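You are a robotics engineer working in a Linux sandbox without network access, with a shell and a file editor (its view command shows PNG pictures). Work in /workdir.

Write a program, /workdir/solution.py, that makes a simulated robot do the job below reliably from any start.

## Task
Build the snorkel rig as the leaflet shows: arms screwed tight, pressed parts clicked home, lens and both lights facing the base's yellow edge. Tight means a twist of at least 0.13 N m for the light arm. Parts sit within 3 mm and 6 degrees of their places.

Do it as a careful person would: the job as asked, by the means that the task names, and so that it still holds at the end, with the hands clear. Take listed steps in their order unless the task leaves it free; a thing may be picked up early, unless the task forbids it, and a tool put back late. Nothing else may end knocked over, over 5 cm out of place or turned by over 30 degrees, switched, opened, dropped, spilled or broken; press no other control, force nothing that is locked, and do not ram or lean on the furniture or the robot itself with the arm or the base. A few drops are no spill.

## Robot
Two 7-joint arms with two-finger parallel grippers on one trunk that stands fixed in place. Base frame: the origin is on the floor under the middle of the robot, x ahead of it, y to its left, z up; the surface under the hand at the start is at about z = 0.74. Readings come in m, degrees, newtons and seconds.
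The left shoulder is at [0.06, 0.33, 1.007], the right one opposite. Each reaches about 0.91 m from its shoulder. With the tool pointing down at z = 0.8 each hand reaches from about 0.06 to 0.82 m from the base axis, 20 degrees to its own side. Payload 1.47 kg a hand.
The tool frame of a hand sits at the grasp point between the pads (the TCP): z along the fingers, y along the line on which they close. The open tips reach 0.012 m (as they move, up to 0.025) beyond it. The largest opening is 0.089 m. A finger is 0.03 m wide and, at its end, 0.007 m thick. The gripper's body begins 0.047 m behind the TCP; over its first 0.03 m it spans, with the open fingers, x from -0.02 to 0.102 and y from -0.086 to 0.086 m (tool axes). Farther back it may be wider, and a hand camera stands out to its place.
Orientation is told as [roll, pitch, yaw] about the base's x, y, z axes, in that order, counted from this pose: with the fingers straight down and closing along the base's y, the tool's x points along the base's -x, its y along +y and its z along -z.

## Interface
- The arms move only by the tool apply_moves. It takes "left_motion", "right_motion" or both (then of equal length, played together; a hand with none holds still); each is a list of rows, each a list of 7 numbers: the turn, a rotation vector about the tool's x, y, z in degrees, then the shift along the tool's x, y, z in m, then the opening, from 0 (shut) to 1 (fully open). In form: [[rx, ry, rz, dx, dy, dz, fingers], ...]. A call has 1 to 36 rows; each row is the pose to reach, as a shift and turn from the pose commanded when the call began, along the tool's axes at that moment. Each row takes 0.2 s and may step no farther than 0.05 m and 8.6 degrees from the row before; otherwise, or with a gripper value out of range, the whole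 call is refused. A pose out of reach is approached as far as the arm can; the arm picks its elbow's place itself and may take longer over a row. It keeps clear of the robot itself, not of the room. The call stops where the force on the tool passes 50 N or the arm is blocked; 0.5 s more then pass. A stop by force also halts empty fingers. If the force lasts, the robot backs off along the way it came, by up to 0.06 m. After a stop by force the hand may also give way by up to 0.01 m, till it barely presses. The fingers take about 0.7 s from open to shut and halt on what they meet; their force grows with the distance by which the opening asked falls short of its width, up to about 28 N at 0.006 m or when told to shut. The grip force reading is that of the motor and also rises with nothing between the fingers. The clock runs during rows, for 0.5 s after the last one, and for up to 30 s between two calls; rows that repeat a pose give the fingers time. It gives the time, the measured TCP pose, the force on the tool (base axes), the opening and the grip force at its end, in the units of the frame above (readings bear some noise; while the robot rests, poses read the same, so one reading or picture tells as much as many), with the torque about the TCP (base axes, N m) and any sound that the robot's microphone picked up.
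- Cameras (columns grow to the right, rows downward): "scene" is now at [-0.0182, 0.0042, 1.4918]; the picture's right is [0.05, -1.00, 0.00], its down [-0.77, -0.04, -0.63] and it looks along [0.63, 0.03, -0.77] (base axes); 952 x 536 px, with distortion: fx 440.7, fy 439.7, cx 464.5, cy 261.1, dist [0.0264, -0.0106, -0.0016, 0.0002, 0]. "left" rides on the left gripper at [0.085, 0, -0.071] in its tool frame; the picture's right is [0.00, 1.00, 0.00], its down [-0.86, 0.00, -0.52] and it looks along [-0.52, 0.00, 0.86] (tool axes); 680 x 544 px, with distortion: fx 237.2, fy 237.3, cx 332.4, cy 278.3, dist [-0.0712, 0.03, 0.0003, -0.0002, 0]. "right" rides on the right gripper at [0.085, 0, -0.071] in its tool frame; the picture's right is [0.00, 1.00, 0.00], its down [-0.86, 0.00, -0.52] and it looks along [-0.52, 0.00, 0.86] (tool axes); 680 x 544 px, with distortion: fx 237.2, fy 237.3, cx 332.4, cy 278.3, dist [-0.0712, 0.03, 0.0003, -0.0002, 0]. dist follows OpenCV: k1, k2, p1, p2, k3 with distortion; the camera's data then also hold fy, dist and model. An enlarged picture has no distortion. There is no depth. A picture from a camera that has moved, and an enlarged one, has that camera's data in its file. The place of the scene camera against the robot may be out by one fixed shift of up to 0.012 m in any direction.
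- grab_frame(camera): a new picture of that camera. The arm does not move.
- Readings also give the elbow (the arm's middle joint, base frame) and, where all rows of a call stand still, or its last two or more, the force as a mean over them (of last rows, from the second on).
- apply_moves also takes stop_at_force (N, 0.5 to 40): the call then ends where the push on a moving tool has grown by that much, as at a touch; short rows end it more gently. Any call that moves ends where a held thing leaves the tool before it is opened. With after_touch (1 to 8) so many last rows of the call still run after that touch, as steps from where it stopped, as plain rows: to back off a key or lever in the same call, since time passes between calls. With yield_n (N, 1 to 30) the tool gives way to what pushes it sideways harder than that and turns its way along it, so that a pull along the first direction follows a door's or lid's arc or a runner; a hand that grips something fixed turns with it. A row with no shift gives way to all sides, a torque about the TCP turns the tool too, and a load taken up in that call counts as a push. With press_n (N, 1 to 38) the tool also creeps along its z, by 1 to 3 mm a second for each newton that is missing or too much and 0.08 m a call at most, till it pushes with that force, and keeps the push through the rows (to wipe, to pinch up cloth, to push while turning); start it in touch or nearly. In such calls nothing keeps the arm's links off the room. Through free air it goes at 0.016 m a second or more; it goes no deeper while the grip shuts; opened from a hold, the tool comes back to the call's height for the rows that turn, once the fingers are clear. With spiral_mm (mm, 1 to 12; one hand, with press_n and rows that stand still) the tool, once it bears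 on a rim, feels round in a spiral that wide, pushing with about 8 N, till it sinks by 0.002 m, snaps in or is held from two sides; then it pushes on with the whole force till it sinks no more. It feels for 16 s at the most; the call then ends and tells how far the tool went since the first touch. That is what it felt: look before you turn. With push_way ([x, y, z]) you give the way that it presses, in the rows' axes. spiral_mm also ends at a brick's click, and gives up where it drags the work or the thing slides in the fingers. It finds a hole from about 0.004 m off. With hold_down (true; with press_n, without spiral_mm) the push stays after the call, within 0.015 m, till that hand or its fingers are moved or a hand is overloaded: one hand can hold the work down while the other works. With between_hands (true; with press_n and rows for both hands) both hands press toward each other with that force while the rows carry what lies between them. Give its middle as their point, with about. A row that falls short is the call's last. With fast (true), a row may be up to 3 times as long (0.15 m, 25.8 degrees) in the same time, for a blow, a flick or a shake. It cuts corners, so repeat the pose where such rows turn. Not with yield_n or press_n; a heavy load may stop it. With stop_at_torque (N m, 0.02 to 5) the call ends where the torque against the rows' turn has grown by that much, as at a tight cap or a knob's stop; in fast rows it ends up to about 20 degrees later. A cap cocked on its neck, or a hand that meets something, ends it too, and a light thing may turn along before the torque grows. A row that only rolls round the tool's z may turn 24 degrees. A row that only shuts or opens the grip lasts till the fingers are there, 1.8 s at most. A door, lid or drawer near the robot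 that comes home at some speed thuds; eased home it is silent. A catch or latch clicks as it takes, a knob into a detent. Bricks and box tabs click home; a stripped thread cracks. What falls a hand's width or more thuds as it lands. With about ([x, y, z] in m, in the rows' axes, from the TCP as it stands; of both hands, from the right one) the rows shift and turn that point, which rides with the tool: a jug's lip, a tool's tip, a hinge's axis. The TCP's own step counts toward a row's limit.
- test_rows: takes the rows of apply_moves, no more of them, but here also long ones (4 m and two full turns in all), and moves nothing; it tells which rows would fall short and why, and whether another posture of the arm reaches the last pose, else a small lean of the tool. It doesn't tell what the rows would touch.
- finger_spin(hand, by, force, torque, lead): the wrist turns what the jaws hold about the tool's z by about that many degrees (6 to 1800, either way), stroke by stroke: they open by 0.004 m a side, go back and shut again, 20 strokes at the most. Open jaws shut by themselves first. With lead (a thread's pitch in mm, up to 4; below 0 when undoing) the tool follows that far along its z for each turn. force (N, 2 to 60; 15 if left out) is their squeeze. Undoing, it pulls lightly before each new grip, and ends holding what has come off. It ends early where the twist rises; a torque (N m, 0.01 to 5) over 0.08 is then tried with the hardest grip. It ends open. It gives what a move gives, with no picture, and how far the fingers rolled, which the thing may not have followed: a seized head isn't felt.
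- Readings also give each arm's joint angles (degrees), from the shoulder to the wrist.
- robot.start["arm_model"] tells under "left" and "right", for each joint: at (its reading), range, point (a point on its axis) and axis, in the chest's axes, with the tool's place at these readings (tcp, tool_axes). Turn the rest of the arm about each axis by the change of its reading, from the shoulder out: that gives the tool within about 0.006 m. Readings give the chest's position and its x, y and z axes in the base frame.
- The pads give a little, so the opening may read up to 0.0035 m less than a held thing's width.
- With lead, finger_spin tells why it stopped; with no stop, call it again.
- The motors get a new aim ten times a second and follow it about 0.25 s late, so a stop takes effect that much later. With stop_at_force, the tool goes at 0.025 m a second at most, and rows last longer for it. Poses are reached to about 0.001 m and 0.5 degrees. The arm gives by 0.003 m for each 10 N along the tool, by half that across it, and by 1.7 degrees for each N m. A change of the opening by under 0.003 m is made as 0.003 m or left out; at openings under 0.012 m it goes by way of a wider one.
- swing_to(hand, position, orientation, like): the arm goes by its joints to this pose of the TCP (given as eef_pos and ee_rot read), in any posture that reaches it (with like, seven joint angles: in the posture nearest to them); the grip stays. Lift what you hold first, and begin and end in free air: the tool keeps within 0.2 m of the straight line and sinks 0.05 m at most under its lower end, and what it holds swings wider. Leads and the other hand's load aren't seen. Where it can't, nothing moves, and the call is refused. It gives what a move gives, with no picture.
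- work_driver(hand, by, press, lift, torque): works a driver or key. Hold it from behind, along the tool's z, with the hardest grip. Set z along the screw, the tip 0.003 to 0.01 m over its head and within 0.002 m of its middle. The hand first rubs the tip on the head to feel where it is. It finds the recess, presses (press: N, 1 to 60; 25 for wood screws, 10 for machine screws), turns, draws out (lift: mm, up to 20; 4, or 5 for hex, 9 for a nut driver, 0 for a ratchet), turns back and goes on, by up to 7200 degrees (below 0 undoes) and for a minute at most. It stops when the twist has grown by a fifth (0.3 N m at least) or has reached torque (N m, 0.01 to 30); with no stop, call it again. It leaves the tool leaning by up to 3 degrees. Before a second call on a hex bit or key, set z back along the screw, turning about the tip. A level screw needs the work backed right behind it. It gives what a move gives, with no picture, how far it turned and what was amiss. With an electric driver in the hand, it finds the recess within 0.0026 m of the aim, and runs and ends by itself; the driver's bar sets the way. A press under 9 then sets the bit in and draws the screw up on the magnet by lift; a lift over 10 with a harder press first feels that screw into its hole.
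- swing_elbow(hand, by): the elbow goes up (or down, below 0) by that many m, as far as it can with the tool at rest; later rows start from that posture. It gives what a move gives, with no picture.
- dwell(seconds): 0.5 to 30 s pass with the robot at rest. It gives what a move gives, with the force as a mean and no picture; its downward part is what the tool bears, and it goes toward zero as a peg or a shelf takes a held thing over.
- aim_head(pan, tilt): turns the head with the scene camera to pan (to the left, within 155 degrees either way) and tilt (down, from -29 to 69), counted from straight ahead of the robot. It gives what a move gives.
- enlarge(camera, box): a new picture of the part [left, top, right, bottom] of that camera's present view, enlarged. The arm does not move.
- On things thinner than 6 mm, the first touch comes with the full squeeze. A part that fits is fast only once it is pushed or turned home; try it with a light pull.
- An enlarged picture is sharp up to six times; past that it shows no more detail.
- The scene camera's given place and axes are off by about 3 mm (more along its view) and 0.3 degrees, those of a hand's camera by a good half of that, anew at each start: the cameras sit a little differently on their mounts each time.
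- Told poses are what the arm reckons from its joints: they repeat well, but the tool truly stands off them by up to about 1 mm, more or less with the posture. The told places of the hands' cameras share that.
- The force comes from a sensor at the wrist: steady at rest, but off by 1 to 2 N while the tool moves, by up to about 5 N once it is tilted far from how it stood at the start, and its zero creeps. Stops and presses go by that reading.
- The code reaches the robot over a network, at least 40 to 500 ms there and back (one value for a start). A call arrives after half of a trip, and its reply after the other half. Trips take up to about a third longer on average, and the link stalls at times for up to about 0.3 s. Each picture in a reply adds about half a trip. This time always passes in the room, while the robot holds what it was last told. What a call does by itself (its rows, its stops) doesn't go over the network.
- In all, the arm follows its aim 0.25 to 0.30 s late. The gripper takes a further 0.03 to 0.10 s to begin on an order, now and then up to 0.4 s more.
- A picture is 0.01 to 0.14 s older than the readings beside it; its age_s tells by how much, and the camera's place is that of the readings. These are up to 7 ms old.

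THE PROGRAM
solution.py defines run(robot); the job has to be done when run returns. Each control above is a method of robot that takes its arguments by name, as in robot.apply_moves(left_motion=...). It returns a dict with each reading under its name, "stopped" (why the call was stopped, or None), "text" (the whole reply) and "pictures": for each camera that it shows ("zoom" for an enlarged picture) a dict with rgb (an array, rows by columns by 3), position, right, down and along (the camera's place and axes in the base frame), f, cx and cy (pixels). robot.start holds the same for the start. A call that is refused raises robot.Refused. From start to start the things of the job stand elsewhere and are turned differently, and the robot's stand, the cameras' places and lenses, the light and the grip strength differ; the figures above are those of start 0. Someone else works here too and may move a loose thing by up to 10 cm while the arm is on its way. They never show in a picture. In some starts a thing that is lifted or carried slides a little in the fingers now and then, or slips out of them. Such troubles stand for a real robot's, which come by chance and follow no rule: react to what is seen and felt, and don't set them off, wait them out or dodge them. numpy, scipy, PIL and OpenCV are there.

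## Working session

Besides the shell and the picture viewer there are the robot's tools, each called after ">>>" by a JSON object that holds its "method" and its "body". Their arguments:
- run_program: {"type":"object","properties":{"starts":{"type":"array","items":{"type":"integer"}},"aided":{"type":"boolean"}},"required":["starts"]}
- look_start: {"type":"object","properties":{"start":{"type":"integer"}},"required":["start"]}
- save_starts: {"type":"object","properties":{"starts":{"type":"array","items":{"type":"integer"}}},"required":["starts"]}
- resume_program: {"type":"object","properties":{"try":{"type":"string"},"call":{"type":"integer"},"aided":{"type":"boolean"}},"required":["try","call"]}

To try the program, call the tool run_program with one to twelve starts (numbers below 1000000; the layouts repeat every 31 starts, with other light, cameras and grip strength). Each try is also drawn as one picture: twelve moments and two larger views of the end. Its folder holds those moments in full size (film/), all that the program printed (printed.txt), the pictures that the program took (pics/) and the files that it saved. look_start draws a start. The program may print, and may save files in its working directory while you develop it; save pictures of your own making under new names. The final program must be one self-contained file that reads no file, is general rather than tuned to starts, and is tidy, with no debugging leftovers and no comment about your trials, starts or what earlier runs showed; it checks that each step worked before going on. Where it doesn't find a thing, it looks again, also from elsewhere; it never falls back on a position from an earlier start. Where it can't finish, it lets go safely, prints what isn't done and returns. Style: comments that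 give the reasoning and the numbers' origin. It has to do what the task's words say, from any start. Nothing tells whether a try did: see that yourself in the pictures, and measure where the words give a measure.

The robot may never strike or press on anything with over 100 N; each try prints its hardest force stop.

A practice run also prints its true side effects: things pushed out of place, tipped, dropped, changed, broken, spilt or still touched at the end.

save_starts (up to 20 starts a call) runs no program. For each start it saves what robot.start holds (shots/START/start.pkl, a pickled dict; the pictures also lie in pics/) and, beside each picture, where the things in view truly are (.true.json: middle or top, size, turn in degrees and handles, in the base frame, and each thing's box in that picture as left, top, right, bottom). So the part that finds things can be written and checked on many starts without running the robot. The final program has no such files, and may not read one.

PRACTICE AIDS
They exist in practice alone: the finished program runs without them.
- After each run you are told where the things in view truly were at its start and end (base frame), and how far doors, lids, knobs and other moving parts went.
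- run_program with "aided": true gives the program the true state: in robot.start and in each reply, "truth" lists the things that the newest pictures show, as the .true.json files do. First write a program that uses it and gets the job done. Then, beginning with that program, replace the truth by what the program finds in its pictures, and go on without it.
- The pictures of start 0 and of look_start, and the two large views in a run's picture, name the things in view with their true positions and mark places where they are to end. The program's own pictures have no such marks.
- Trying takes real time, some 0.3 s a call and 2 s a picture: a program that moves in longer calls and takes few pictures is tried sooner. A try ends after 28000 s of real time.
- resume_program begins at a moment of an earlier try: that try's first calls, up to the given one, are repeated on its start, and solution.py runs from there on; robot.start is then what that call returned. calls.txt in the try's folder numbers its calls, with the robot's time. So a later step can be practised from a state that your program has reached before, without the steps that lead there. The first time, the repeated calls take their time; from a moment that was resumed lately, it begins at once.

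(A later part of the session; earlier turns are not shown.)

```bash
cd /workdir; python3 - <<'EOF'
import json,glob
import collections
by=collections.defaultdict(list)
for s in list(range(20))+[31,32,33]:
    seen={}
    for c in ('scene','left','right'):
        for t in json.load(open(f'shots/{s}/pics/000_{c}.true.json'))['things']:
            seen[(t['name'],tuple(t['centre']))]=t
    for t in seen.values(): by[t['name']].append((s,t))
for n,l in by.items():
    print(n,set(tuple(t['size']) for s,t in l), set(k for s,t in l for k in t))
    if n in('orange float','blue grip'):
        print('   ',set((t['tilt'],tuple(t['foot_top_z'])) for s,t in l), len(l)); 
        import numpy as np
        a=np.array([t['centre'] for s,t in l]); print(a.min(0),a.max(0)); continue
    for s,t in l: print('   ',s,t['centre'],t['yaw'],t['tilt'],t['foot_top_z'])
EOF
```

```text
rig base {(0.25, 0.082, 0.114)} {'tilt', 'yaw', 'foot_top_z', 'box', 'centre', 'size', 'name'}
    0 [0.515, 0.019, 0.797] 117.0 0 [0.74, 0.854]
    1 [0.547, -0.07, 0.797] -90.0 0 [0.74, 0.854]
    2 [0.61, 0.059, 0.797] -87.0 0 [0.74, 0.854]
    3 [0.465, 0.172, 0.797] 178.0 0 [0.74, 0.854]
    4 [0.589, -0.044, 0.797] -92.0 0 [0.74, 0.854]
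    5 [0.452, -0.114, 0.797] -179.0 0 [0.74, 0.854]
    6 [0.428, 0.1, 0.797] 169.0 0 [0.74, 0.854]
    7 [0.616, 0.158, 0.797] -102.0 0 [0.74, 0.854]
    8 [0.433, 0.017, 0.797] -169.0 0 [0.74, 0.854]
    9 [0.52, -0.24, 0.797] 172.0 0 [0.74, 0.854]
    10 [0.466, -0.015, 0.797] 58.0 0 [0.74, 0.854]
    11 [0.568, -0.046, 0.797] -95.0 0 [0.74, 0.854]
    12 [0.491, 0.064, 0.797] 9.0 0 [0.74, 0.854]
    13 [0.63, -0.092, 0.797] -80.0 0 [0.74, 0.854]
    14 [0.584, -0.136, 0.797] -7.0 0 [0.74, 0.854]
    15 [0.574, -0.098, 0.797] -92.0 0 [0.74, 0.854]
    16 [0.494, 0.044, 0.797] 128.0 0 [0.74, 0.854]
    17 [0.485, -0.008, 0.797] -93.0 0 [0.74, 0.854]
    18 [0.36, 0.086, 0.797] -105.0 0 [0.74, 0.854]
    19 [0.43, 0.045, 0.797] 96.0 0 [0.74, 0.854]
    31 [0.515, 0.019, 0.797] 117.0 0 [0.74, 0.854]
    32 [0.547, -0.07, 0.797] -90.0 0 [0.74, 0.854]
    33 [0.61, 0.059, 0.797] -87.0 0 [0.74, 0.854]
white dive camera {(0.062, 0.03, 0.052)} {'tilt', 'yaw', 'foot_top_z', 'box', 'centre', 'size', 'name'}
    0 [0.713, -0.299, 0.766] -94.0 0 [0.74, 0.792]
    1 [0.378, -0.163, 0.766] -53.0 0 [0.74, 0.792]
    2 [0.671, -0.442, 0.766] 94.0 0 [0.74, 0.792]
    3 [0.768, -0.225, 0.766] -141.0 0 [0.74, 0.792]
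    4 [0.402, -0.13, 0.766] 59.0 0 [0.74, 0.792]
    5 [0.553, -0.214, 0.766] -115.0 0 [0.74, 0.792]
    6 [0.656, -0.213, 0.766] 155.0 0 [0.74, 0.792]
    7 [0.548, -0.501, 0.766] 149.0 0 [0.74, 0.792]
    8 [0.773, -0.242, 0.766] -33.0 0 [0.74, 0.792]
    9 [0.699, -0.377, 0.766] -68.0 0 [0.74, 0.792]
    10 [0.531, -0.551, 0.766] 124.0 0 [0.74, 0.792]
    11 [0.31, -0.354, 0.766] -139.0 0 [0.74, 0.792]
    12 [0.728, -0.317, 0.766] -131.0 0 [0.74, 0.792]
    13 [0.714, -0.44, 0.766] -152.0 0 [0.74, 0.792]
    14 [0.497, -0.412, 0.766] 107.0 0 [0.74, 0.792]
    15 [0.652, -0.307, 0.766] 83.0 0 [0.74, 0.792]
    16 [0.732, -0.414, 0.766] -178.0 0 [0.74, 0.792]
    17 [0.662, -0.435, 0.766] -71.0 0 [0.74, 0.792]
    18 [0.516, -0.138, 0.766] -153.0 0 [0.74, 0.792]
    19 [0.4, -0.213, 0.766] 116.0 0 [0.74, 0.792]
    31 [0.713, -0.299, 0.766] -94.0 0 [0.74, 0.792]
    32 [0.378, -0.163, 0.766] -53.0 0 [0.74, 0.792]
    33 [0.671, -0.442, 0.766] 94.0 0 [0.74, 0.792]
anti-fog cartridge {(0.012, 0.029, 0.052)} {'tilt', 'yaw', 'foot_top_z', 'box', 'centre', 'size', 'name'}
    0 [0.53, -0.419, 0.766] -72.0 0 [0.74, 0.792]
    1 [0.447, -0.514, 0.766] -69.0 0 [0.74, 0.792]
    2 [0.58, -0.29, 0.766] -45.0 0 [0.74, 0.792]
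    3 [0.573, -0.364, 0.766] -95.0 0 [0.74, 0.792]
    4 [0.5, -0.384, 0.766] -51.0 0 [0.74, 0.792]
    5 [0.463, -0.447, 0.766] -77.0 0 [0.74, 0.792]
    6 [0.552, -0.435, 0.766] -57.0 0 [0.74, 0.792]
    7 [0.65, -0.317, 0.766] -75.0 0 [0.74, 0.792]
    8 [0.567, -0.396, 0.766] -68.0 0 [0.74, 0.792]
    9 [0.544, -0.481, 0.766] -64.0 0 [0.74, 0.792]
    10 [0.381, -0.405, 0.766] -55.0 0 [0.74, 0.792]
    11 [0.556, -0.47, 0.766] -56.0 0 [0.74, 0.792]
    12 [0.465, -0.357, 0.766] -35.0 0 [0.74, 0.792]
    13 [0.451, -0.356, 0.766] -77.0 0 [0.74, 0.792]
    14 [0.397, -0.286, 0.766] -71.0 0 [0.74, 0.792]
    15 [0.414, -0.42, 0.766] -93.0 0 [0.74, 0.792]
    16 [0.469, -0.343, 0.766] -93.0 0 [0.74, 0.792]
    17 [0.478, -0.335, 0.766] -62.0 0 [0.74, 0.792]
    18 [0.489, -0.464, 0.766] -41.0 0 [0.74, 0.792]
    19 [0.391, -0.314, 0.766] -79.0 0 [0.74, 0.792]
    31 [0.53, -0.419, 0.766] -72.0 0 [0.74, 0.792]
    32 [0.447, -0.514, 0.766] -69.0 0 [0.74, 0.792]
    33 [0.58, -0.29, 0.766] -45.0 0 [0.74, 0.792]
dive filter {(0.036, 0.005, 0.068)} {'tilt', 'yaw', 'foot_top_z', 'box', 'centre', 'size', 'name'}
    0 [0.588, -0.327, 0.78] -84.0 0 [0.746, 0.814]
    1 [0.626, -0.331, 0.78] -84.0 0 [0.746, 0.814]
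    2 [0.665, -0.278, 0.78] -86.0 0 [0.746, 0.814]
    3 [0.616, -0.247, 0.78] -77.0 0 [0.746, 0.814]
    4 [0.628, -0.47, 0.78] -75.0 0 [0.746, 0.814]
    5 [0.706, -0.362, 0.78] -85.0 0 [0.746, 0.814]
    6 [0.595, -0.343, 0.78] -91.0 0 [0.746, 0.814]
    7 [0.575, -0.305, 0.78] -98.0 0 [0.746, 0.814]
    8 [0.565, -0.322, 0.78] -115.0 0 [0.746, 0.814]
    9 [0.608, -0.421, 0.78] -79.0 0 [0.746, 0.814]
    10 [0.674, -0.309, 0.78] -86.0 0 [0.746, 0.814]
    11 [0.633, -0.433, 0.78] -93.0 0 [0.746, 0.814]
    12 [0.549, -0.269, 0.78] -106.0 0 [0.746, 0.814]
    13 [0.633, -0.35, 0.78] -84.0 0 [0.746, 0.814]
    14 [0.485, -0.266, 0.78] -56.0 0 [0.746, 0.814]
    15 [0.635, -0.494, 0.78] -72.0 0 [0.746, 0.814]
    16 [0.573, -0.347, 0.78] -86.0 0 [0.746, 0.814]
    17 [0.756, -0.344, 0.78] -73.0 0 [0.746, 0.814]
    18 [0.614, -0.408, 0.78] -60.0 0 [0.746, 0.814]
    19 [0.642, -0.248, 0.78] -124.0 0 [0.746, 0.814]
    31 [0.588, -0.327, 0.78] -84.0 0 [0.746, 0.814]
    32 [0.626, -0.331, 0.78] -84.0 0 [0.746, 0.814]
    33 [0.665, -0.278, 0.78] -86.0 0 [0.746, 0.814]
bridge bar {(0.232, 0.028, 0.017)} {'tilt', 'yaw', 'foot_top_z', 'box', 'centre', 'size', 'name'}
    0 [0.748, 0.084, 0.762] -91.0 18 [0.74, 0.783]
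    1 [0.66, -0.045, 0.759] -108.0 6 [0.74, 0.778]
    2 [0.762, 0.098, 0.762] -81.0 0 [0.754, 0.771]
    3 [0.799, 0.028, 0.762] -82.0 0 [0.754, 0.771]
    4 [0.723, -0.153, 0.748] -102.0 0 [0.74, 0.757]
    5 [0.439, 0.061, 0.748] -179.0 0 [0.74, 0.757]
    6 [0.648, 0.055, 0.762] -97.0 0 [0.754, 0.771]
    7 [0.726, 0.045, 0.762] -88.0 0 [0.754, 0.771]
    8 [0.649, 0.027, 0.748] -97.0 0 [0.74, 0.757]
    9 [0.681, -0.08, 0.752] -166.0 2 [0.74, 0.764]
    10 [0.686, 0.0, 0.759] 77.0 5 [0.74, 0.777]
    11 [0.696, 0.012, 0.759] -72.0 5 [0.74, 0.778]
    12 [0.694, 0.111, 0.762] -91.0 0 [0.754, 0.771]
    13 [0.784, -0.045, 0.748] 91.0 0 [0.74, 0.757]
    14 [0.61, 0.135, 0.762] -86.0 0 [0.754, 0.771]
    15 [0.739, -0.052, 0.762] -86.0 0 [0.754, 0.771]
    16 [0.768, 0.038, 0.762] -81.0 0 [0.754, 0.771]
    17 [0.751, 0.038, 0.762] -85.0 0 [0.754, 0.771]
    18 [0.71, -0.084, 0.762] 75.0 0 [0.754, 0.771]
    19 [0.683, 0.118, 0.762] -92.0 0 [0.754, 0.771]
    31 [0.748, 0.084, 0.762] -91.0 18 [0.74, 0.783]
    32 [0.66, -0.045, 0.759] -108.0 6 [0.74, 0.778]
    33 [0.762, 0.098, 0.762] -81.0 0 [0.754, 0.771]
blue grip {(0.03, 0.03, 0.085)} {'tilt', 'yaw', 'foot_top_z', 'box', 'centre', 'size', 'name'}
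    {(0, (0.74, 0.825))} 46
[ 0.386 -0.148  0.782] [0.853 0.546 0.782]
orange float {(0.046, 0.046, 0.042)} {'tilt', 'yaw', 'foot_top_z', 'box', 'centre', 'size', 'name'}
    {(0, (0.74, 0.782))} 92
[ 0.294 -0.562  0.761] [0.937 0.501 0.761]
dive housing {(0.086, 0.051, 0.042)} {'tilt', 'yaw', 'foot_top_z', 'box', 'centre', 'size', 'name'}
    0 [0.454, -0.212, 0.761] 91.0 0 [0.74, 0.782]
    1 [0.465, -0.323, 0.761] 125.0 0 [0.74, 0.782]
    2 [0.476, -0.032, 0.761] 55.0 0 [0.74, 0.782]
    3 [0.445, 0.006, 0.761] -9.0 0 [0.74, 0.782]
    4 [0.463, -0.232, 0.761] 104.0 0 [0.74, 0.782]
    5 [0.357, -0.269, 0.761] 37.0 0 [0.74, 0.782]
    6 [0.467, -0.526, 0.761] -138.0 0 [0.74, 0.782]
    7 [0.443, -0.103, 0.761] 145.0 0 [0.74, 0.782]
    8 [0.431, -0.382, 0.761] 126.0 0 [0.74, 0.782]
    9 [0.479, -0.393, 0.761] -78.0 0 [0.74, 0.782]
    10 [0.694, -0.186, 0.761] 125.0 0 [0.74, 0.782]
    11 [0.426, -0.291, 0.761] -148.0 0 [0.74, 0.782]
    12 [0.445, -0.134, 0.761] 38.0 0 [0.74, 0.782]
    13 [0.536, -0.317, 0.761] -151.0 0 [0.74, 0.782]
    14 [0.409, -0.002, 0.761] -173.0 0 [0.74, 0.782]
    15 [0.749, -0.524, 0.761] 10.0 0 [0.74, 0.782]
    16 [0.7, -0.556, 0.761] -179.0 0 [0.74, 0.782]
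    17 [0.864, -0.316, 0.761] 141.0 0 [0.74, 0.782]
    18 [0.376, -0.123, 0.761] 92.0 0 [0.74, 0.782]
    19 [0.503, -0.213, 0.761] -104.0 0 [0.74, 0.782]
    31 [0.454, -0.212, 0.761] 91.0 0 [0.74, 0.782]
    32 [0.465, -0.323, 0.761] 125.0 0 [0.74, 0.782]
    33 [0.476, -0.032, 0.761] 55.0 0 [0.74, 0.782]
housing lid {(0.093, 0.045, 0.026)} {'tilt', 'yaw', 'foot_top_z', 'box', 'centre', 'size', 'name'}
    0 [0.585, -0.181, 0.753] 65.0 0 [0.74, 0.766]
    1 [0.718, -0.256, 0.753] 87.0 0 [0.74, 0.766]
    2 [0.394, -0.17, 0.753] -170.0 0 [0.74, 0.766]
    3 [0.605, -0.085, 0.753] 78.0 0 [0.74, 0.766]
    4 [0.334, -0.297, 0.753] 83.0 0 [0.74, 0.766]
    5 [0.718, -0.501, 0.753] 167.0 0 [0.74, 0.766]
    6 [0.543, -0.119, 0.753] -169.0 0 [0.74, 0.766]
    7 [0.456, 0.018, 0.753] -125.0 0 [0.74, 0.766]
    8 [0.521, -0.099, 0.753] -160.0 0 [0.74, 0.766]
    9 [0.494, -0.055, 0.753] -128.0 0 [0.74, 0.766]
    10 [0.477, -0.216, 0.753] 58.0 0 [0.74, 0.766]
    11 [0.407, -0.058, 0.753] -3.0 0 [0.74, 0.766]
    12 [0.586, -0.057, 0.753] 17.0 0 [0.74, 0.766]
    13 [0.776, -0.358, 0.753] -16.0 0 [0.74, 0.766]
    14 [0.679, -0.301, 0.753] 42.0 0 [0.74, 0.766]
    15 [0.52, -0.31, 0.753] -119.0 0 [0.74, 0.766]
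    16 [0.511, -0.233, 0.753] -13.0 0 [0.74, 0.766]
    17 [0.612, -0.21, 0.753] -127.0 0 [0.74, 0.766]
    18 [0.529, -0.279, 0.753] 50.0 0 [0.74, 0.766]
    19 [0.683, -0.114, 0.753] 56.0 0 [0.74, 0.766]
    31 [0.585, -0.181, 0.753] 65.0 0 [0.74, 0.766]
    32 [0.718, -0.256, 0.753] 87.0 0 [0.74, 0.766]
    33 [0.394, -0.17, 0.753] -170.0 0 [0.74, 0.766]
bubble level {(0.026, 0.026, 0.017)} {'tilt', 'yaw', 'foot_top_z', 'box', 'centre', 'size', 'name'}
    0 [0.528, -0.33, 0.748] -180.0 0 [0.74, 0.757]
    1 [0.542, -0.505, 0.748] -178.0 0 [0.74, 0.757]
    2 [0.547, -0.143, 0.748] -45.0 0 [0.74, 0.757]
    3 [0.7, -0.067, 0.748] -37.0 0 [0.74, 0.757]
    4 [0.44, -0.358, 0.748] -149.0 0 [0.74, 0.757]
    5 [0.623, -0.279, 0.748] 176.0 0 [0.74, 0.757]
    6 [0.404, -0.386, 0.748] -164.0 0 [0.74, 0.757]
    7 [0.736, -0.433, 0.748] -62.0 0 [0.74, 0.757]
    8 [0.7, -0.47, 0.748] -103.0 0 [0.74, 0.757]
    9 [0.476, -0.586, 0.748] 131.0 0 [0.74, 0.757]
    10 [0.753, -0.364, 0.748] 112.0 0 [0.74, 0.757]
    11 [0.607, -0.522, 0.748] 29.0 0 [0.74, 0.757]
    12 [0.616, -0.333, 0.748] 32.0 0 [0.74, 0.757]
    13 [0.505, -0.497, 0.748] -28.0 0 [0.74, 0.757]
    14 [0.674, -0.382, 0.748] -150.0 0 [0.74, 0.757]
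    15 [0.515, -0.612, 0.748] -38.0 0 [0.74, 0.757]
    16 [0.709, -0.164, 0.748] -70.0 0 [0.74, 0.757]
    17 [0.528, -0.372, 0.748] 17.0 0 [0.74, 0.757]
    18 [0.304, -0.155, 0.748] -12.0 0 [0.74, 0.757]
    19 [0.662, -0.38, 0.748] 60.0 0 [0.74, 0.757]
    31 [0.528, -0.33, 0.748] -180.0 0 [0.74, 0.757]
    32 [0.542, -0.505, 0.748] -178.0 0 [0.74, 0.757]
    33 [0.547, -0.143, 0.748] -45.0 0 [0.74, 0.757]
light arm {(0.026, 0.026, 0.114)} {'tilt', 'yaw', 'foot_top_z', 'box', 'centre', 'size', 'name'}
    0 [0.613, 0.476, 0.809] -56.0 0 [0.752, 0.866]
    1 [0.638, 0.313, 0.809] -104.0 0 [0.752, 0.866]
    2 [0.691, 0.454, 0.809] -84.0 0 [0.752, 0.866]
    3 [0.738, 0.511, 0.809] -66.0 0 [0.752, 0.866]
    4 [0.582, 0.369, 0.809] -59.0 0 [0.752, 0.866]
    5 [0.691, 0.261, 0.809] -89.0 0 [0.752, 0.866]
    6 [0.625, 0.397, 0.809] -78.0 0 [0.752, 0.866]
    7 [0.746, 0.421, 0.809] -90.0 0 [0.752, 0.866]
    8 [0.577, 0.39, 0.809] -114.0 0 [0.752, 0.866]
    9 [0.724, 0.343, 0.809] -94.0 0 [0.752, 0.866]
    10 [0.546, 0.309, 0.809] -108.0 0 [0.752, 0.866]
    11 [0.65, 0.301, 0.809] -93.0 0 [0.752, 0.866]
    12 [0.546, 0.372, 0.809] -103.0 0 [0.752, 0.866]
    13 [0.702, 0.295, 0.809] -88.0 0 [0.752, 0.866]
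    14 [0.667, 0.474, 0.809] -101.0 0 [0.752, 0.866]
    15 [0.723, 0.294, 0.809] -91.0 0 [0.752, 0.866]
    16 [0.654, 0.372, 0.809] -70.0 0 [0.752, 0.866]
    17 [0.694, 0.378, 0.809] -90.0 0 [0.752, 0.866]
    18 [0.662, 0.296, 0.809] -89.0 0 [0.752, 0.866]
    19 [0.491, 0.486, 0.809] -55.0 0 [0.752, 0.866]
    31 [0.613, 0.476, 0.809] -56.0 0 [0.752, 0.866]
    32 [0.638, 0.313, 0.809] -104.0 0 [0.752, 0.866]
    33 [0.691, 0.454, 0.809] -84.0 0 [0.752, 0.866]
dive light {(0.032, 0.062, 0.045)} {'tilt', 'yaw', 'foot_top_z', 'box', 'centre', 'size', 'name'}
    0 [0.528, 0.452, 0.767] -121.0 80 [0.747, 0.786]
    1 [0.544, 0.379, 0.765] 109.0 89 [0.739, 0.79]
    2 [0.59, 0.529, 0.755] -126.0 80 [0.735, 0.774]
    3 [0.676, 0.394, 0.767] -146.0 80 [0.747, 0.786]
    4 [0.433, 0.333, 0.762] 101.0 54 [0.725, 0.799]
    5 [0.412, 0.148, 0.755] -171.0 80 [0.735, 0.774]
    6 [0.517, 0.195, 0.755] -91.0 80 [0.735, 0.774]
    7 [0.59, 0.497, 0.757] 14.0 101 [0.737, 0.777]
    8 [0.499, 0.397, 0.767] -119.0 80 [0.747, 0.786]
    9 [0.62, 0.408, 0.76] 165.0 64 [0.729, 0.79]
    10 [0.335, 0.241, 0.755] -140.0 80 [0.735, 0.774]
    11 [0.413, 0.102, 0.755] -40.0 80 [0.735, 0.774]
    12 [0.615, 0.315, 0.755] -179.0 80 [0.735, 0.774]
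    13 [0.465, 0.263, 0.755] 170.0 80 [0.735, 0.774]
    14 [0.425, 0.373, 0.755] 103.0 80 [0.735, 0.774]
    15 [0.538, 0.246, 0.761] 174.0 59 [0.726, 0.796]
    16 [0.605, 0.37, 0.767] -156.0 80 [0.747, 0.786]
    17 [0.632, 0.215, 0.755] 121.0 80 [0.735, 0.774]
    18 [0.535, 0.358, 0.755] 96.0 80 [0.735, 0.774]
    19 [0.631, 0.538, 0.755] -165.0 80 [0.735, 0.774]
    31 [0.528, 0.452, 0.767] -121.0 80 [0.747, 0.786]
    32 [0.544, 0.379, 0.765] 109.0 89 [0.739, 0.79]
    33 [0.59, 0.529, 0.755] -126.0 80 [0.735, 0.774]
```

```bash
cd /workdir; python3 - <<'EOF'
import pickle, numpy as np
from PIL import Image
for k,ss in enumerate([range(0,8),range(8,16)]):
    W=Image.new('RGB',(2*936,4*390))
    for i,s in enumerate(ss):
        d=pickle.load(open(f'shots/{s}/start.pkl','rb'))
        im=Image.fromarray(d['pictures']['scene']['rgb']).crop((170,130,794,390)).resize((936,390),Image.LANCZOS)
        W.paste(im,((i%2)*936,(i//2)*390))
    W.save(f'pics/mont{k}.png')
EOF
```

```text
(no output)
```

View /workdir/pics/mont0.png

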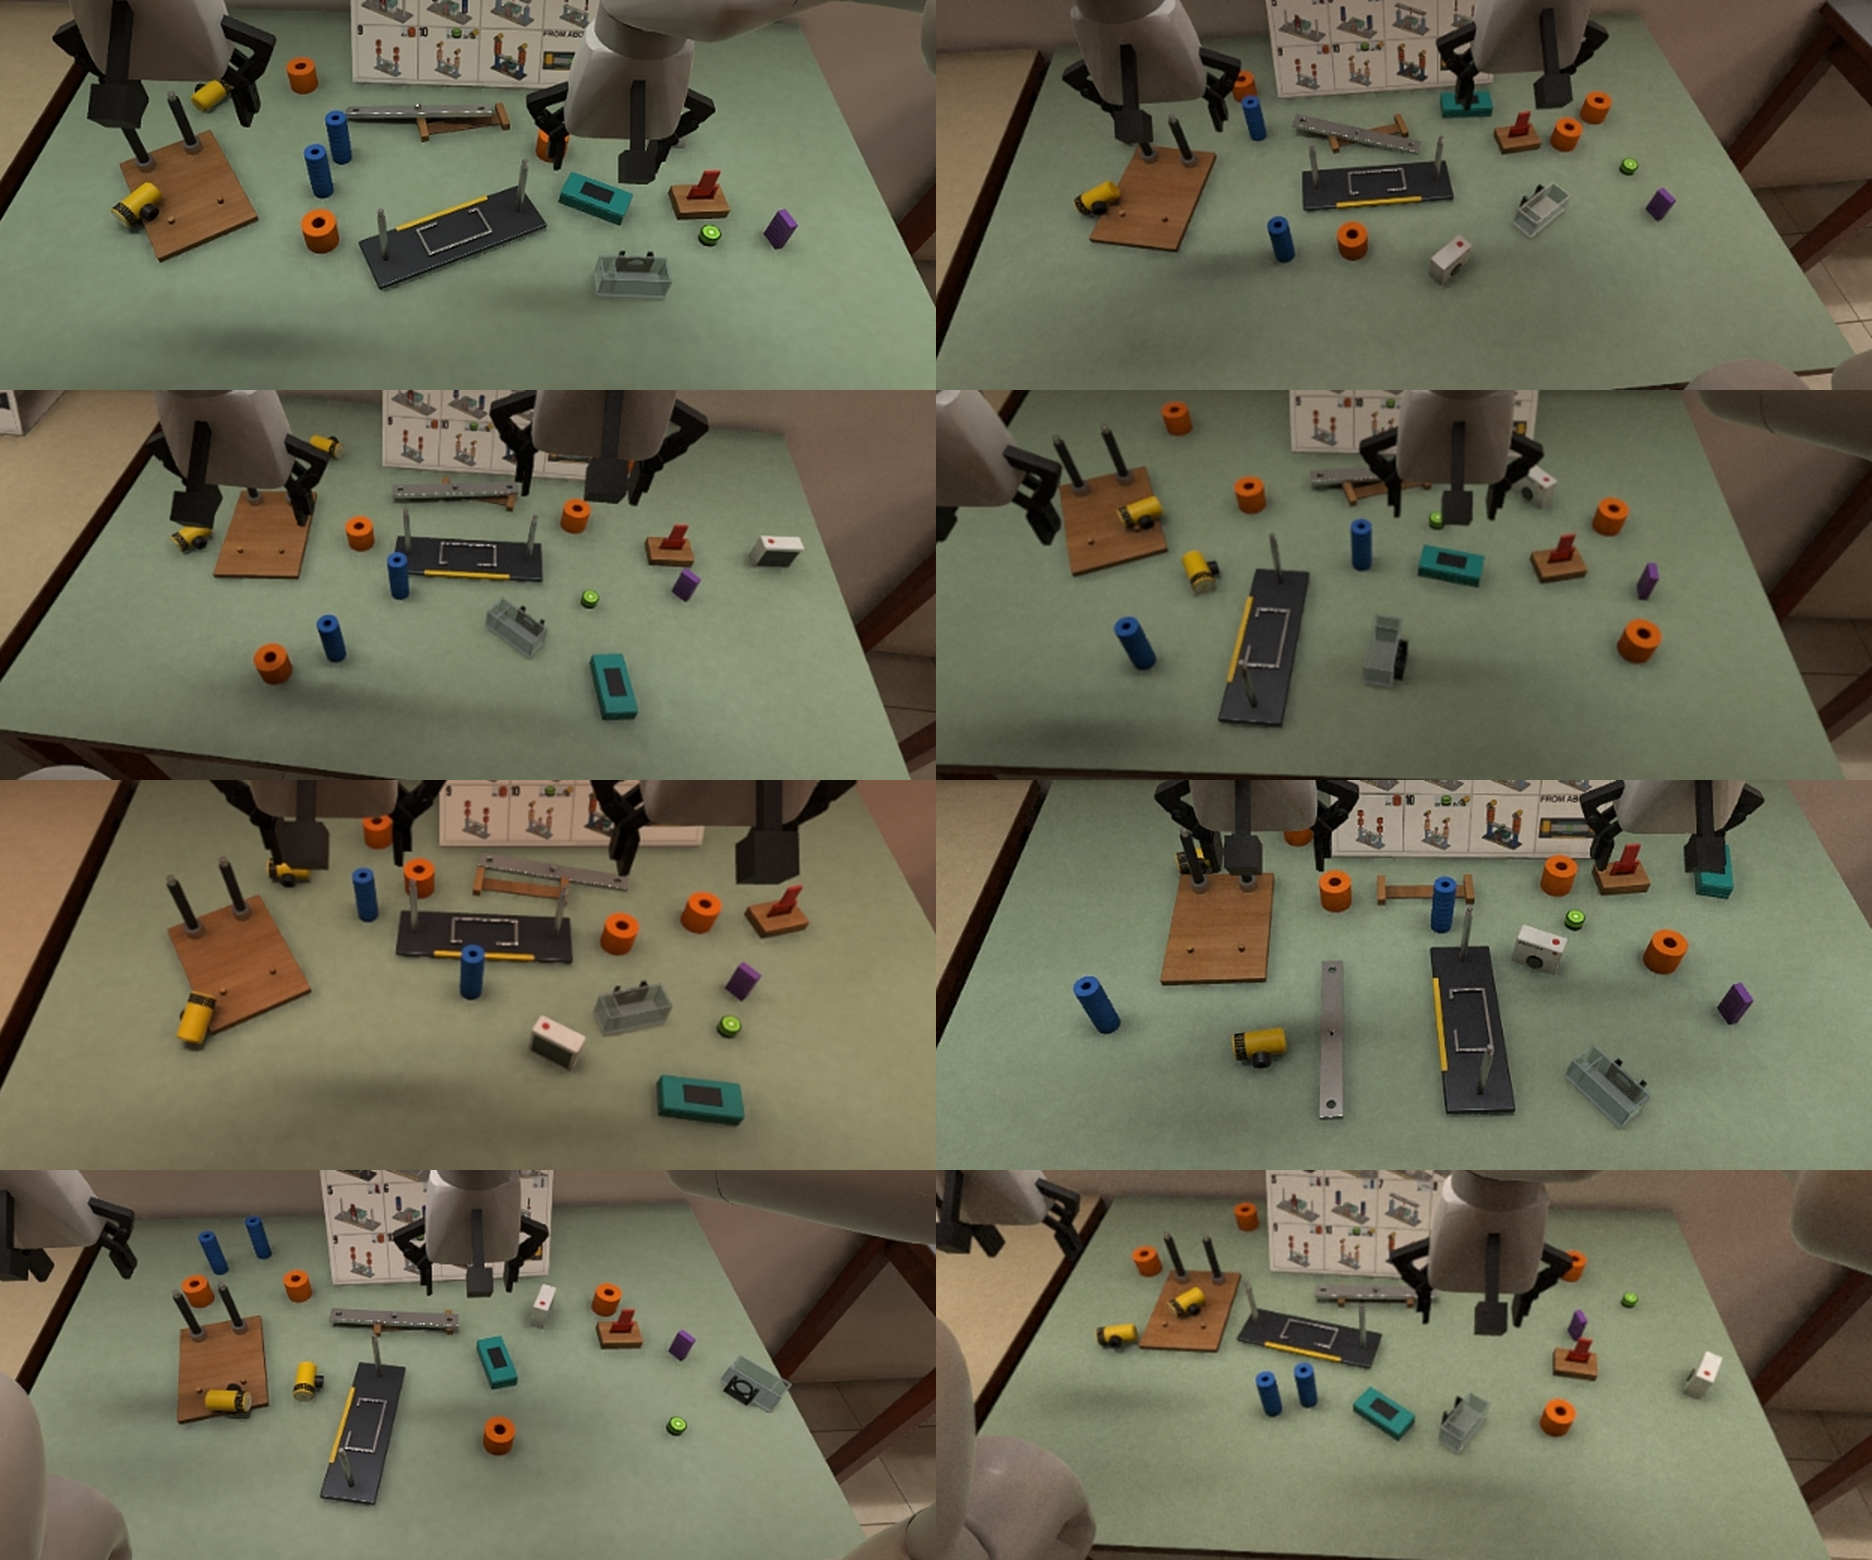

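View /workdir/pics/mont1.png

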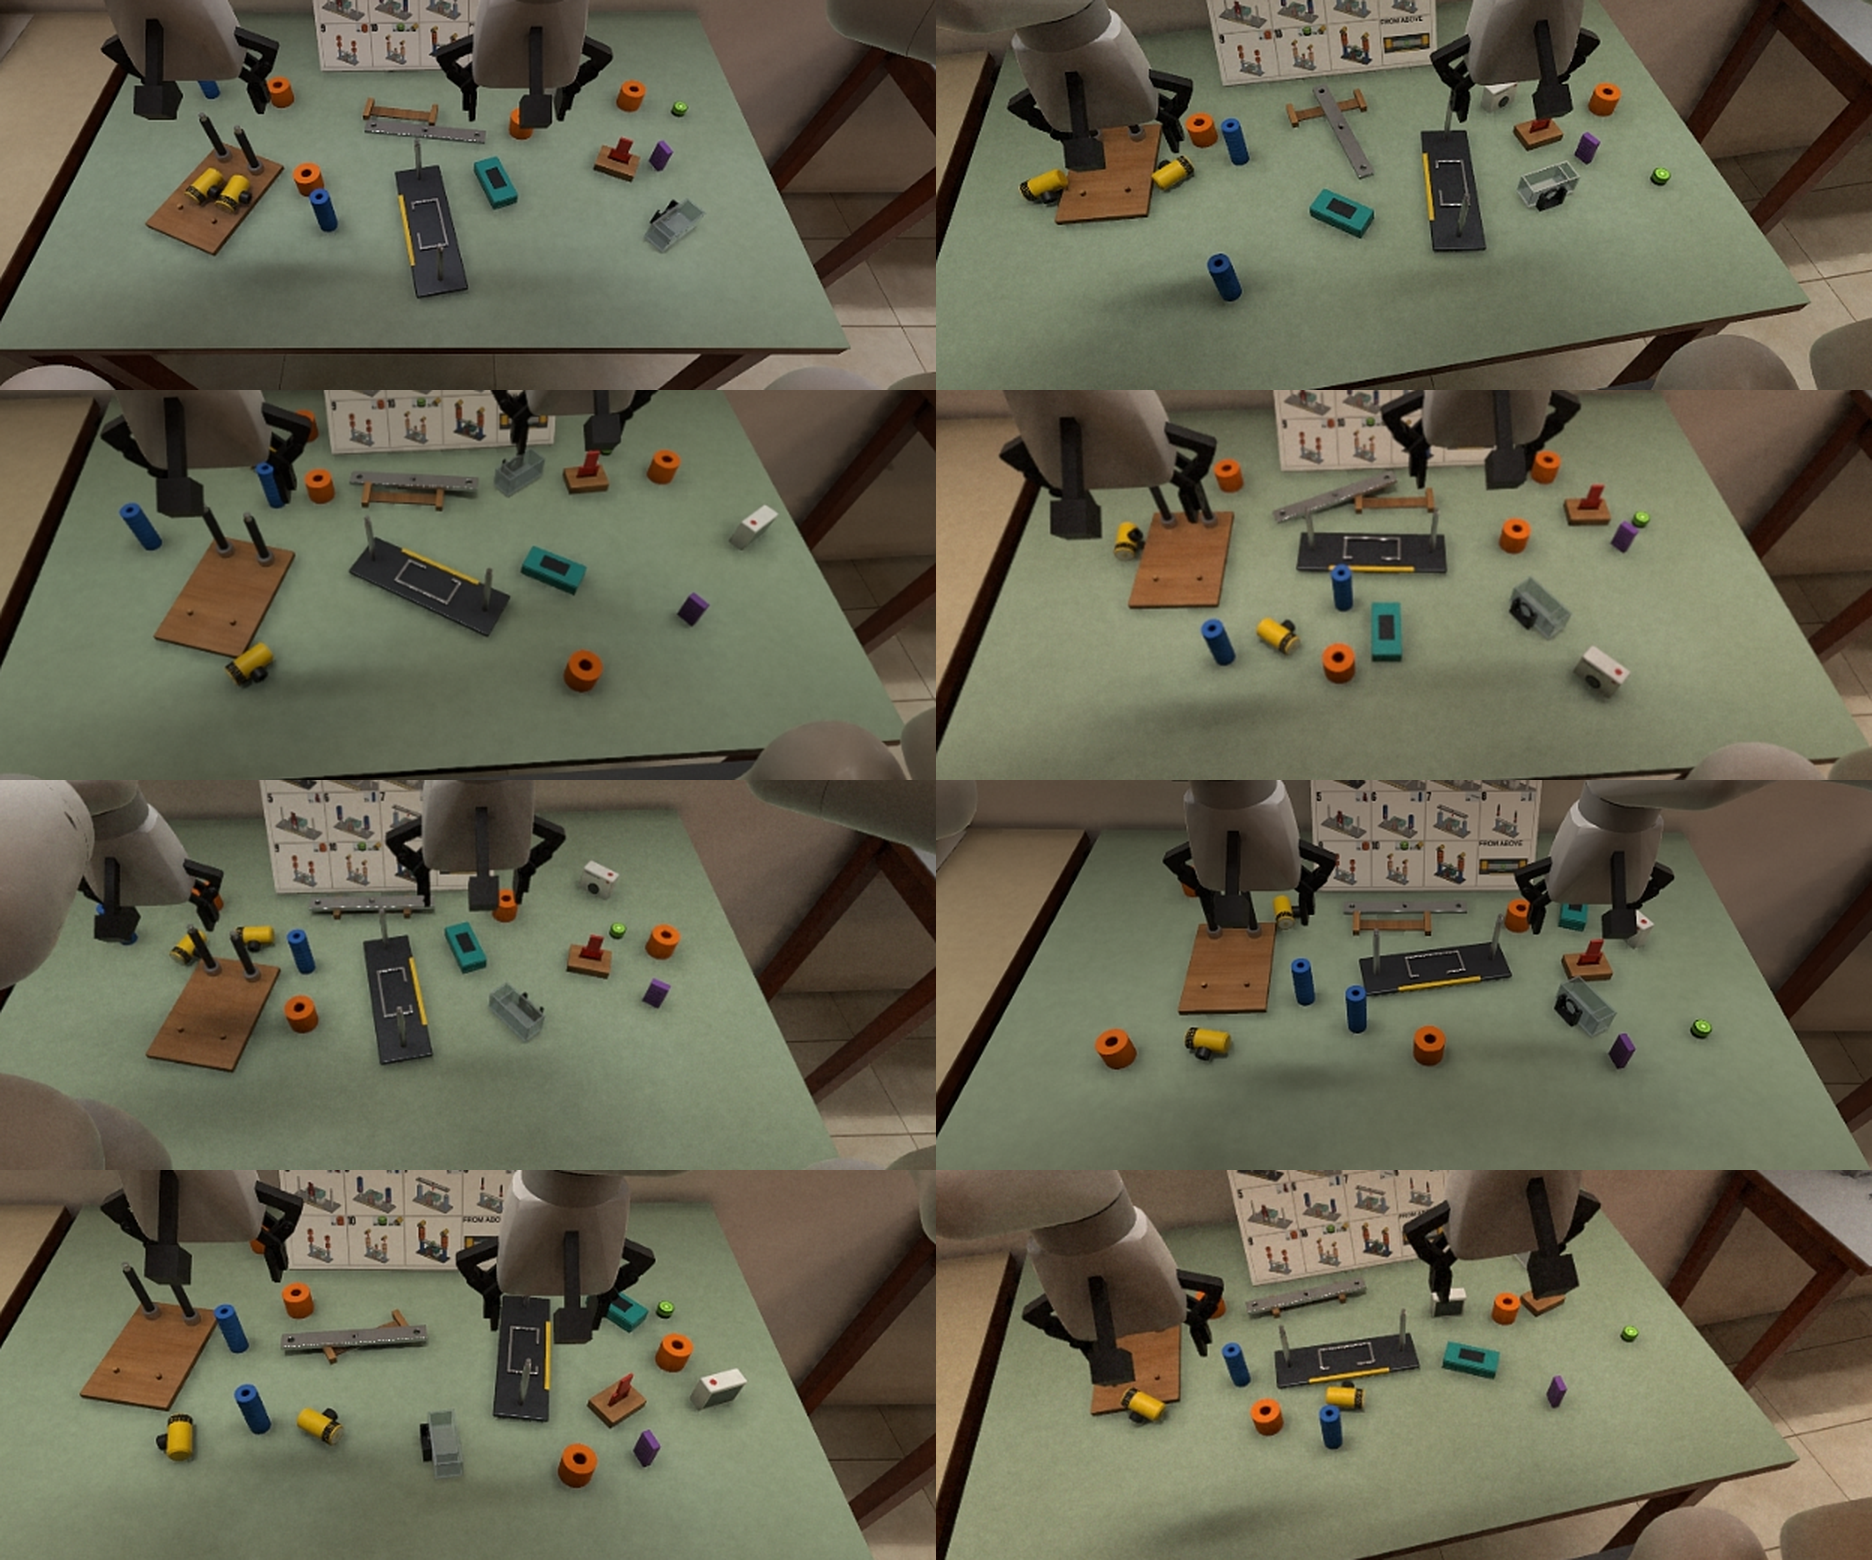

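```bash
cd /workdir; python3 - <<'EOF'
import json,glob,pickle
import numpy as np
for s in list(range(20)):
    seen={}
    for c in ('scene','left','right'):
        for t in json.load(open(f'shots/{s}/pics/000_{c}.true.json'))['things']:
            seen[(t['name'],tuple(t['centre']))]=t
    out=[]
    for t in seen.values():
        c=np.array(t['centre']); dl=np.hypot(c[0]-.06,c[1]-.33); dr=np.hypot(c[0]-.06,c[1]+.33)
        if min(dl,dr)>0.68: out.append(f"{t['name']} {c[:2]} {min(dl,dr):.3f}")
    print(s,len(seen),out)
for s in (0,1,31,32):
    d=pickle.load(open(f'shots/{s}/start.pkl','rb'))
    print(s,d['left_eef_pos'],d['right_eef_pos'],d['head pan, tilt'],d['chest position'],{k:v for k,v in d['pictures']['scene'].items() if k in('position','f','cx','cy','dist')},{k:v for k,v in d['pictures']['left'].items() if k in('f','cx','cy','dist')})
for s in range(20):
    d=pickle.load(open(f'shots/{s}/start.pkl','rb'))
    print(s,d['left_eef_pos'],d['right_eef_pos'],d['head pan, tilt'],d['left_joint angles'],d['right_joint angles'],d['pictures']['scene']['f'],d['pictures']['left']['f'],d['pictures']['right']['f'])
EOF
```

```text
0 16 ['bridge bar [0.748 0.084] 0.731', 'orange float [0.819 0.281] 0.761', 'orange float [ 0.782 -0.279] 0.724']
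1 16 ['orange float [0.797 0.161] 0.756']
2 16 ['bridge bar [0.762 0.098] 0.739', 'orange float [ 0.888 -0.221] 0.835', 'orange float [ 0.718 -0.12 ] 0.691']
3 16 ['white dive camera [ 0.768 -0.225] 0.716', 'bridge bar [0.799 0.028] 0.798', 'orange float [0.923 0.396] 0.866', 'orange float [0.734 0.235] 0.681', 'bubble level [ 0.7   -0.067] 0.692', 'light arm [0.738 0.511] 0.702']
4 16 ['bridge bar [ 0.723 -0.153] 0.686', 'orange float [0.794 0.124] 0.762', 'orange float [0.688 0.053] 0.686']
5 16 ['orange float [0.814 0.125] 0.781']
6 16 ['blue grip [0.811 0.399] 0.754', 'orange float [0.736 0.236] 0.683', 'blue grip [0.853 0.321] 0.793']
7 16 ['bridge bar [0.726 0.045] 0.724', 'orange float [0.785 0.501] 0.745', 'orange float [0.937 0.333] 0.877', 'orange float [ 0.813 -0.335] 0.753', 'bubble level [ 0.736 -0.433] 0.684', 'light arm [0.746 0.421] 0.692']
8 16 ['white dive camera [ 0.773 -0.242] 0.718', 'blue grip [0.756 0.462] 0.708']
9 16 ['orange float [0.807 0.265] 0.750', 'orange float [ 0.888 -0.468] 0.839']
10 16 ['bridge bar [0.686 0.   ] 0.708', 'orange float [0.836 0.202] 0.786', 'bubble level [ 0.753 -0.364] 0.694']
11 16 ['bridge bar [0.696 0.012] 0.711', 'orange float [0.755 0.206] 0.706']
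12 16 []
13 16 ['bridge bar [ 0.784 -0.045] 0.778', 'orange float [0.835 0.361] 0.776', 'orange float [ 0.744 -0.25 ] 0.689', 'housing lid [ 0.776 -0.358] 0.717']
14 16 ['orange float [0.852 0.325] 0.792']
15 16 ['bridge bar [ 0.739 -0.052] 0.734', 'orange float [0.755 0.128] 0.724', 'orange float [ 0.879 -0.433] 0.825', 'dive housing [ 0.749 -0.524] 0.716']
16 16 ['bridge bar [0.768 0.038] 0.766', 'orange float [0.765 0.21 ] 0.715', 'orange float [ 0.745 -0.287] 0.686']
17 16 ['dive filter [ 0.756 -0.344] 0.696', 'bridge bar [0.751 0.038] 0.750', 'blue grip [0.765 0.415] 0.710', 'dive housing [ 0.864 -0.316] 0.804']
18 16 ['bridge bar [ 0.71  -0.084] 0.695', 'orange float [0.779 0.249] 0.724']
19 16 ['orange float [0.811 0.286] 0.752', 'orange float [ 0.792 -0.343] 0.732']
0 [0.3922, 0.2455, 1.092] [0.4427, -0.1343, 0.9943] [2.8, 50.7] [-0.0002, 0.0001, 1.007] {'position': array([-0.0182,  0.0042,  1.4918]), 'f': 440.7, 'cx': 464.5, 'cy': 261.1, 'dist': array([ 0.0264, -0.0106, -0.0016,  0.0002,  0.    ])} {'f': 237.2, 'cx': 332.4, 'cy': 278.3, 'dist': array([-0.0712,  0.03  ,  0.0003, -0.0002,  0.    ])}
1 [0.4314, 0.167, 1.0436] [0.4167, -0.2018, 1.0658] [-5.8, 53.3] [0.0, -0.0001, 1.0069] {'position': array([-0.0214, -0.0082,  1.4882]), 'f': 366.2, 'cx': 464.5, 'cy': 261.1, 'dist': array([ 0.0264, -0.0106, -0.0016,  0.0002,  0.    ])} {'f': 237.2, 'cx': 332.4, 'cy': 278.3, 'dist': array([-0.0712,  0.03  ,  0.0003, -0.0002,  0.    ])}
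31 [0.4165, 0.2018, 1.0722] [0.4496, -0.1085, 0.9947] [8.0, 51.8] [0.0, 0.0, 1.007] {'position': array([-0.02  ,  0.0116,  1.4903]), 'f': 362.8, 'cx': 464.5, 'cy': 261.1, 'dist': array([ 0.0264, -0.0106, -0.0016,  0.0002,  0.    ])} {'f': 237.2, 'cx': 332.4, 'cy': 278.3, 'dist': array([-0.0712,  0.03  ,  0.0003, -0.0002,  0.    ])}
32 [0.3603, 0.1535, 1.0898] [0.4222, -0.1899, 1.0541] [-9.4, 52.2] [-0.0, -0.0, 1.0069] {'position': array([-0.0208, -0.0134,  1.4897]), 'f': 410.0, 'cx': 464.5, 'cy': 261.1, 'dist': array([ 0.0264, -0.0106, -0.0016,  0.0002,  0.    ])} {'f': 237.2, 'cx': 332.4, 'cy': 278.3, 'dist': array([-0.0712,  0.03  ,  0.0003, -0.0002,  0.    ])}
0 [0.3922, 0.2455, 1.092] [0.4427, -0.1343, 0.9943] [2.8, 50.7] [60.3, -33.0, -33.1, 120.6, -17.3, 88.1, -147.8] [52.7, -9.3, -24.1, 121.6, -4.2, 67.0, -149.5] 440.7 237.2 237.2
1 [0.4314, 0.167, 1.0436] [0.4167, -0.2018, 1.0658] [-5.8, 53.3] [39.7, -14.8, -14.1, 119.2, -3.7, 75.1, -153.0] [80.4, -31.7, -46.4, 119.3, -22.5, 84.2, -139.0] 366.2 237.2 237.2
2 [0.381, 0.2633, 1.07] [0.3882, -0.053, 1.1317] [7.7, 52.7] [39.6, -32.0, -20.7, 127.2, -10.9, 83.3, -156.8] [35.8, -8.2, 3.9, 98.8, 0.6, 89.4, -140.3] 378.7 237.2 237.2
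3 [0.383, 0.3719, 1.0548] [0.4607, -0.0464, 1.0254] [1.8, 51.8] [66.8, -54.8, -46.4, 127.2, -36.5, 95.8, -148.6] [23.7, 2.4, 11.9, 104.6, -0.5, 73.0, -144.4] 426.6 237.2 237.2
4 [0.3794, 0.095, 1.1155] [0.3515, -0.1724, 1.1359] [1.4, 54.3] [38.6, -15.1, -1.9, 108.2, -0.5, 86.9, -143.2] [64.9, -30.4, -25.0, 114.0, -12.4, 94.0, -137.9] 437.4 237.2 237.2
5 [0.4512, 0.1032, 1.0425] [0.5018, -0.2783, 0.9895] [-0.7, 53.1] [27.5, -5.3, 2.5, 110.4, 0.3, 74.9, -150.1] [82.1, -17.5, -68.9, 118.8, -17.6, 68.6, -159.3] 456.6 237.2 237.2
6 [0.489, 0.4017, 1.0428] [0.4597, -0.0538, 1.0275] [-2.8, 52.6] [-81.3, -21.2, 61.7, 113.1, 19.0, 78.0, 154.6] [29.6, 1.4, 5.1, 105.4, -0.1, 73.2, -145.3] 364.2 237.2 237.2
7 [0.4821, 0.4496, 1.0536] [0.3844, -0.0769, 1.0698] [3.1, 51.7] [-82.1, -16.7, 58.2, 111.0, 14.5, 78.4, 152.0] [43.7, -13.1, -5.1, 113.8, -1.1, 79.3, -141.0] 365.8 237.2 237.2
8 [0.3935, 0.2433, 1.0797] [0.3817, -0.0879, 1.0799] [0.0, 54.6] [82.7, -44.4, -45.1, 121.4, -29.9, 92.7, -134.6] [46.0, -14.9, -7.8, 113.7, -2.0, 81.1, -141.2] 344.7 237.2 237.2
9 [0.429, 0.1738, 1.0289] [0.3991, -0.2356, 1.053] [-10.2, 53.0] [39.3, -15.5, -14.5, 122.3, -4.1, 72.9, -153.4] [76.0, -38.9, -44.2, 125.3, -26.0, 85.2, -138.6] 377.0 237.2 237.2
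10 [0.3535, 0.1668, 1.0926] [0.4313, -0.1684, 1.0681] [-3.8, 55.7] [58.6, -30.0, -21.6, 122.0, -10.7, 86.4, -139.7] [84.4, -24.7, -49.4, 114.7, -18.7, 82.3, -139.6] 374.2 237.2 237.2
11 [0.3464, 0.1819, 1.1048] [0.3689, -0.1298, 1.1141] [-4.1, 54.6] [62.7, -33.6, -24.5, 121.3, -13.2, 89.8, -138.0] [58.1, -22.2, -19.6, 113.2, -7.3, 87.8, -139.9] 373.6 237.2 237.2
12 [0.4452, 0.3248, 0.9903] [0.3892, -0.0436, 1.0828] [-1.8, 53.0] [-60.4, -30.1, 52.0, 129.4, 24.6, 71.9, 159.4] [36.8, -8.3, 3.9, 106.9, 0.6, 81.3, -139.5] 364.4 237.2 237.2
13 [0.4442, 0.1304, 1.0549] [0.48, -0.2347, 1.0072] [0.5, 49.7] [53.1, -9.9, -23.4, 112.2, -4.1, 76.9, -149.1] [87.0, -23.9, -64.4, 118.9, -22.4, 73.3, -148.5] 384.3 237.2 237.2
14 [0.4162, 0.2023, 1.0921] [0.3776, -0.1033, 1.0637] [-0.3, 52.1] [54.1, -22.1, -27.4, 115.4, -10.0, 84.5, -150.6] [50.6, -17.8, -12.9, 118.7, -4.0, 78.8, -140.9] 396.2 237.2 237.2
15 [0.3715, 0.1222, 1.0753] [0.33, -0.2108, 1.1389] [-12.8, 51.9] [40.2, -20.2, -5.4, 119.3, -1.9, 80.9, -144.5] [65.1, -38.6, -25.1, 117.8, -15.5, 97.8, -137.1] 355.8 237.2 237.2
16 [0.3486, 0.6074, 1.0513] [0.4317, -0.1673, 1.0123] [0.9, 51.6] [-53.1, -15.5, 8.1, 118.9, 2.2, 76.4, 134.2] [82.7, -23.5, -50.9, 123.2, -18.9, 73.0, -140.1] 385.2 237.2 237.2
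17 [0.4006, 0.2318, 1.0388] [0.4376, -0.1498, 0.9954] [5.4, 49.6] [36.6, -25.5, -16.8, 128.5, -7.4, 76.1, -156.8] [83.5, -18.5, -52.1, 123.3, -15.6, 69.0, -141.6] 405.4 237.2 237.2
18 [0.6079, 0.2202, 0.9837] [0.3752, -0.1098, 1.0895] [-3.6, 55.0] [-27.1, 22.5, 46.6, 92.5, -17.0, 72.3, -157.4] [48.9, -18.4, -11.5, 115.1, -3.6, 83.1, -142.0] 378.4 237.2 237.2
19 [0.4312, 0.4001, 1.0711] [0.4624, -0.0218, 1.0457] [9.8, 56.7] [-70.0, -31.3, 45.2, 118.7, 21.8, 84.7, 148.6] [25.8, 5.5, 12.4, 97.6, -1.3, 77.0, -141.5] 344.8 237.2 237.2
```

```bash
cd /workdir; grep -a dict_keys runs/003_start1/printed.txt; python3 - <<'EOF'
from PIL import Image, ImageOps
im=[Image.open(f'runs/003_start1/pics/00{i}_zoom.png') for i in (7,8,9)]
W=Image.new('RGB',(1500,1100))
W.paste(im[0].crop((0,100,900,537)),(0,0)); W.paste(im[1].crop((200,0,952,537)),(0,500)); W.paste(im[2].crop((0,0,748,537)),(752,500))
import numpy as np
a=np.asarray(W).astype(float)*[1.5,1.7,1.95]
Image.fromarray(a.clip(0,255).astype('uint8')).save('pics/leaf.png')
EOF
```

```text
dict_keys([])
```

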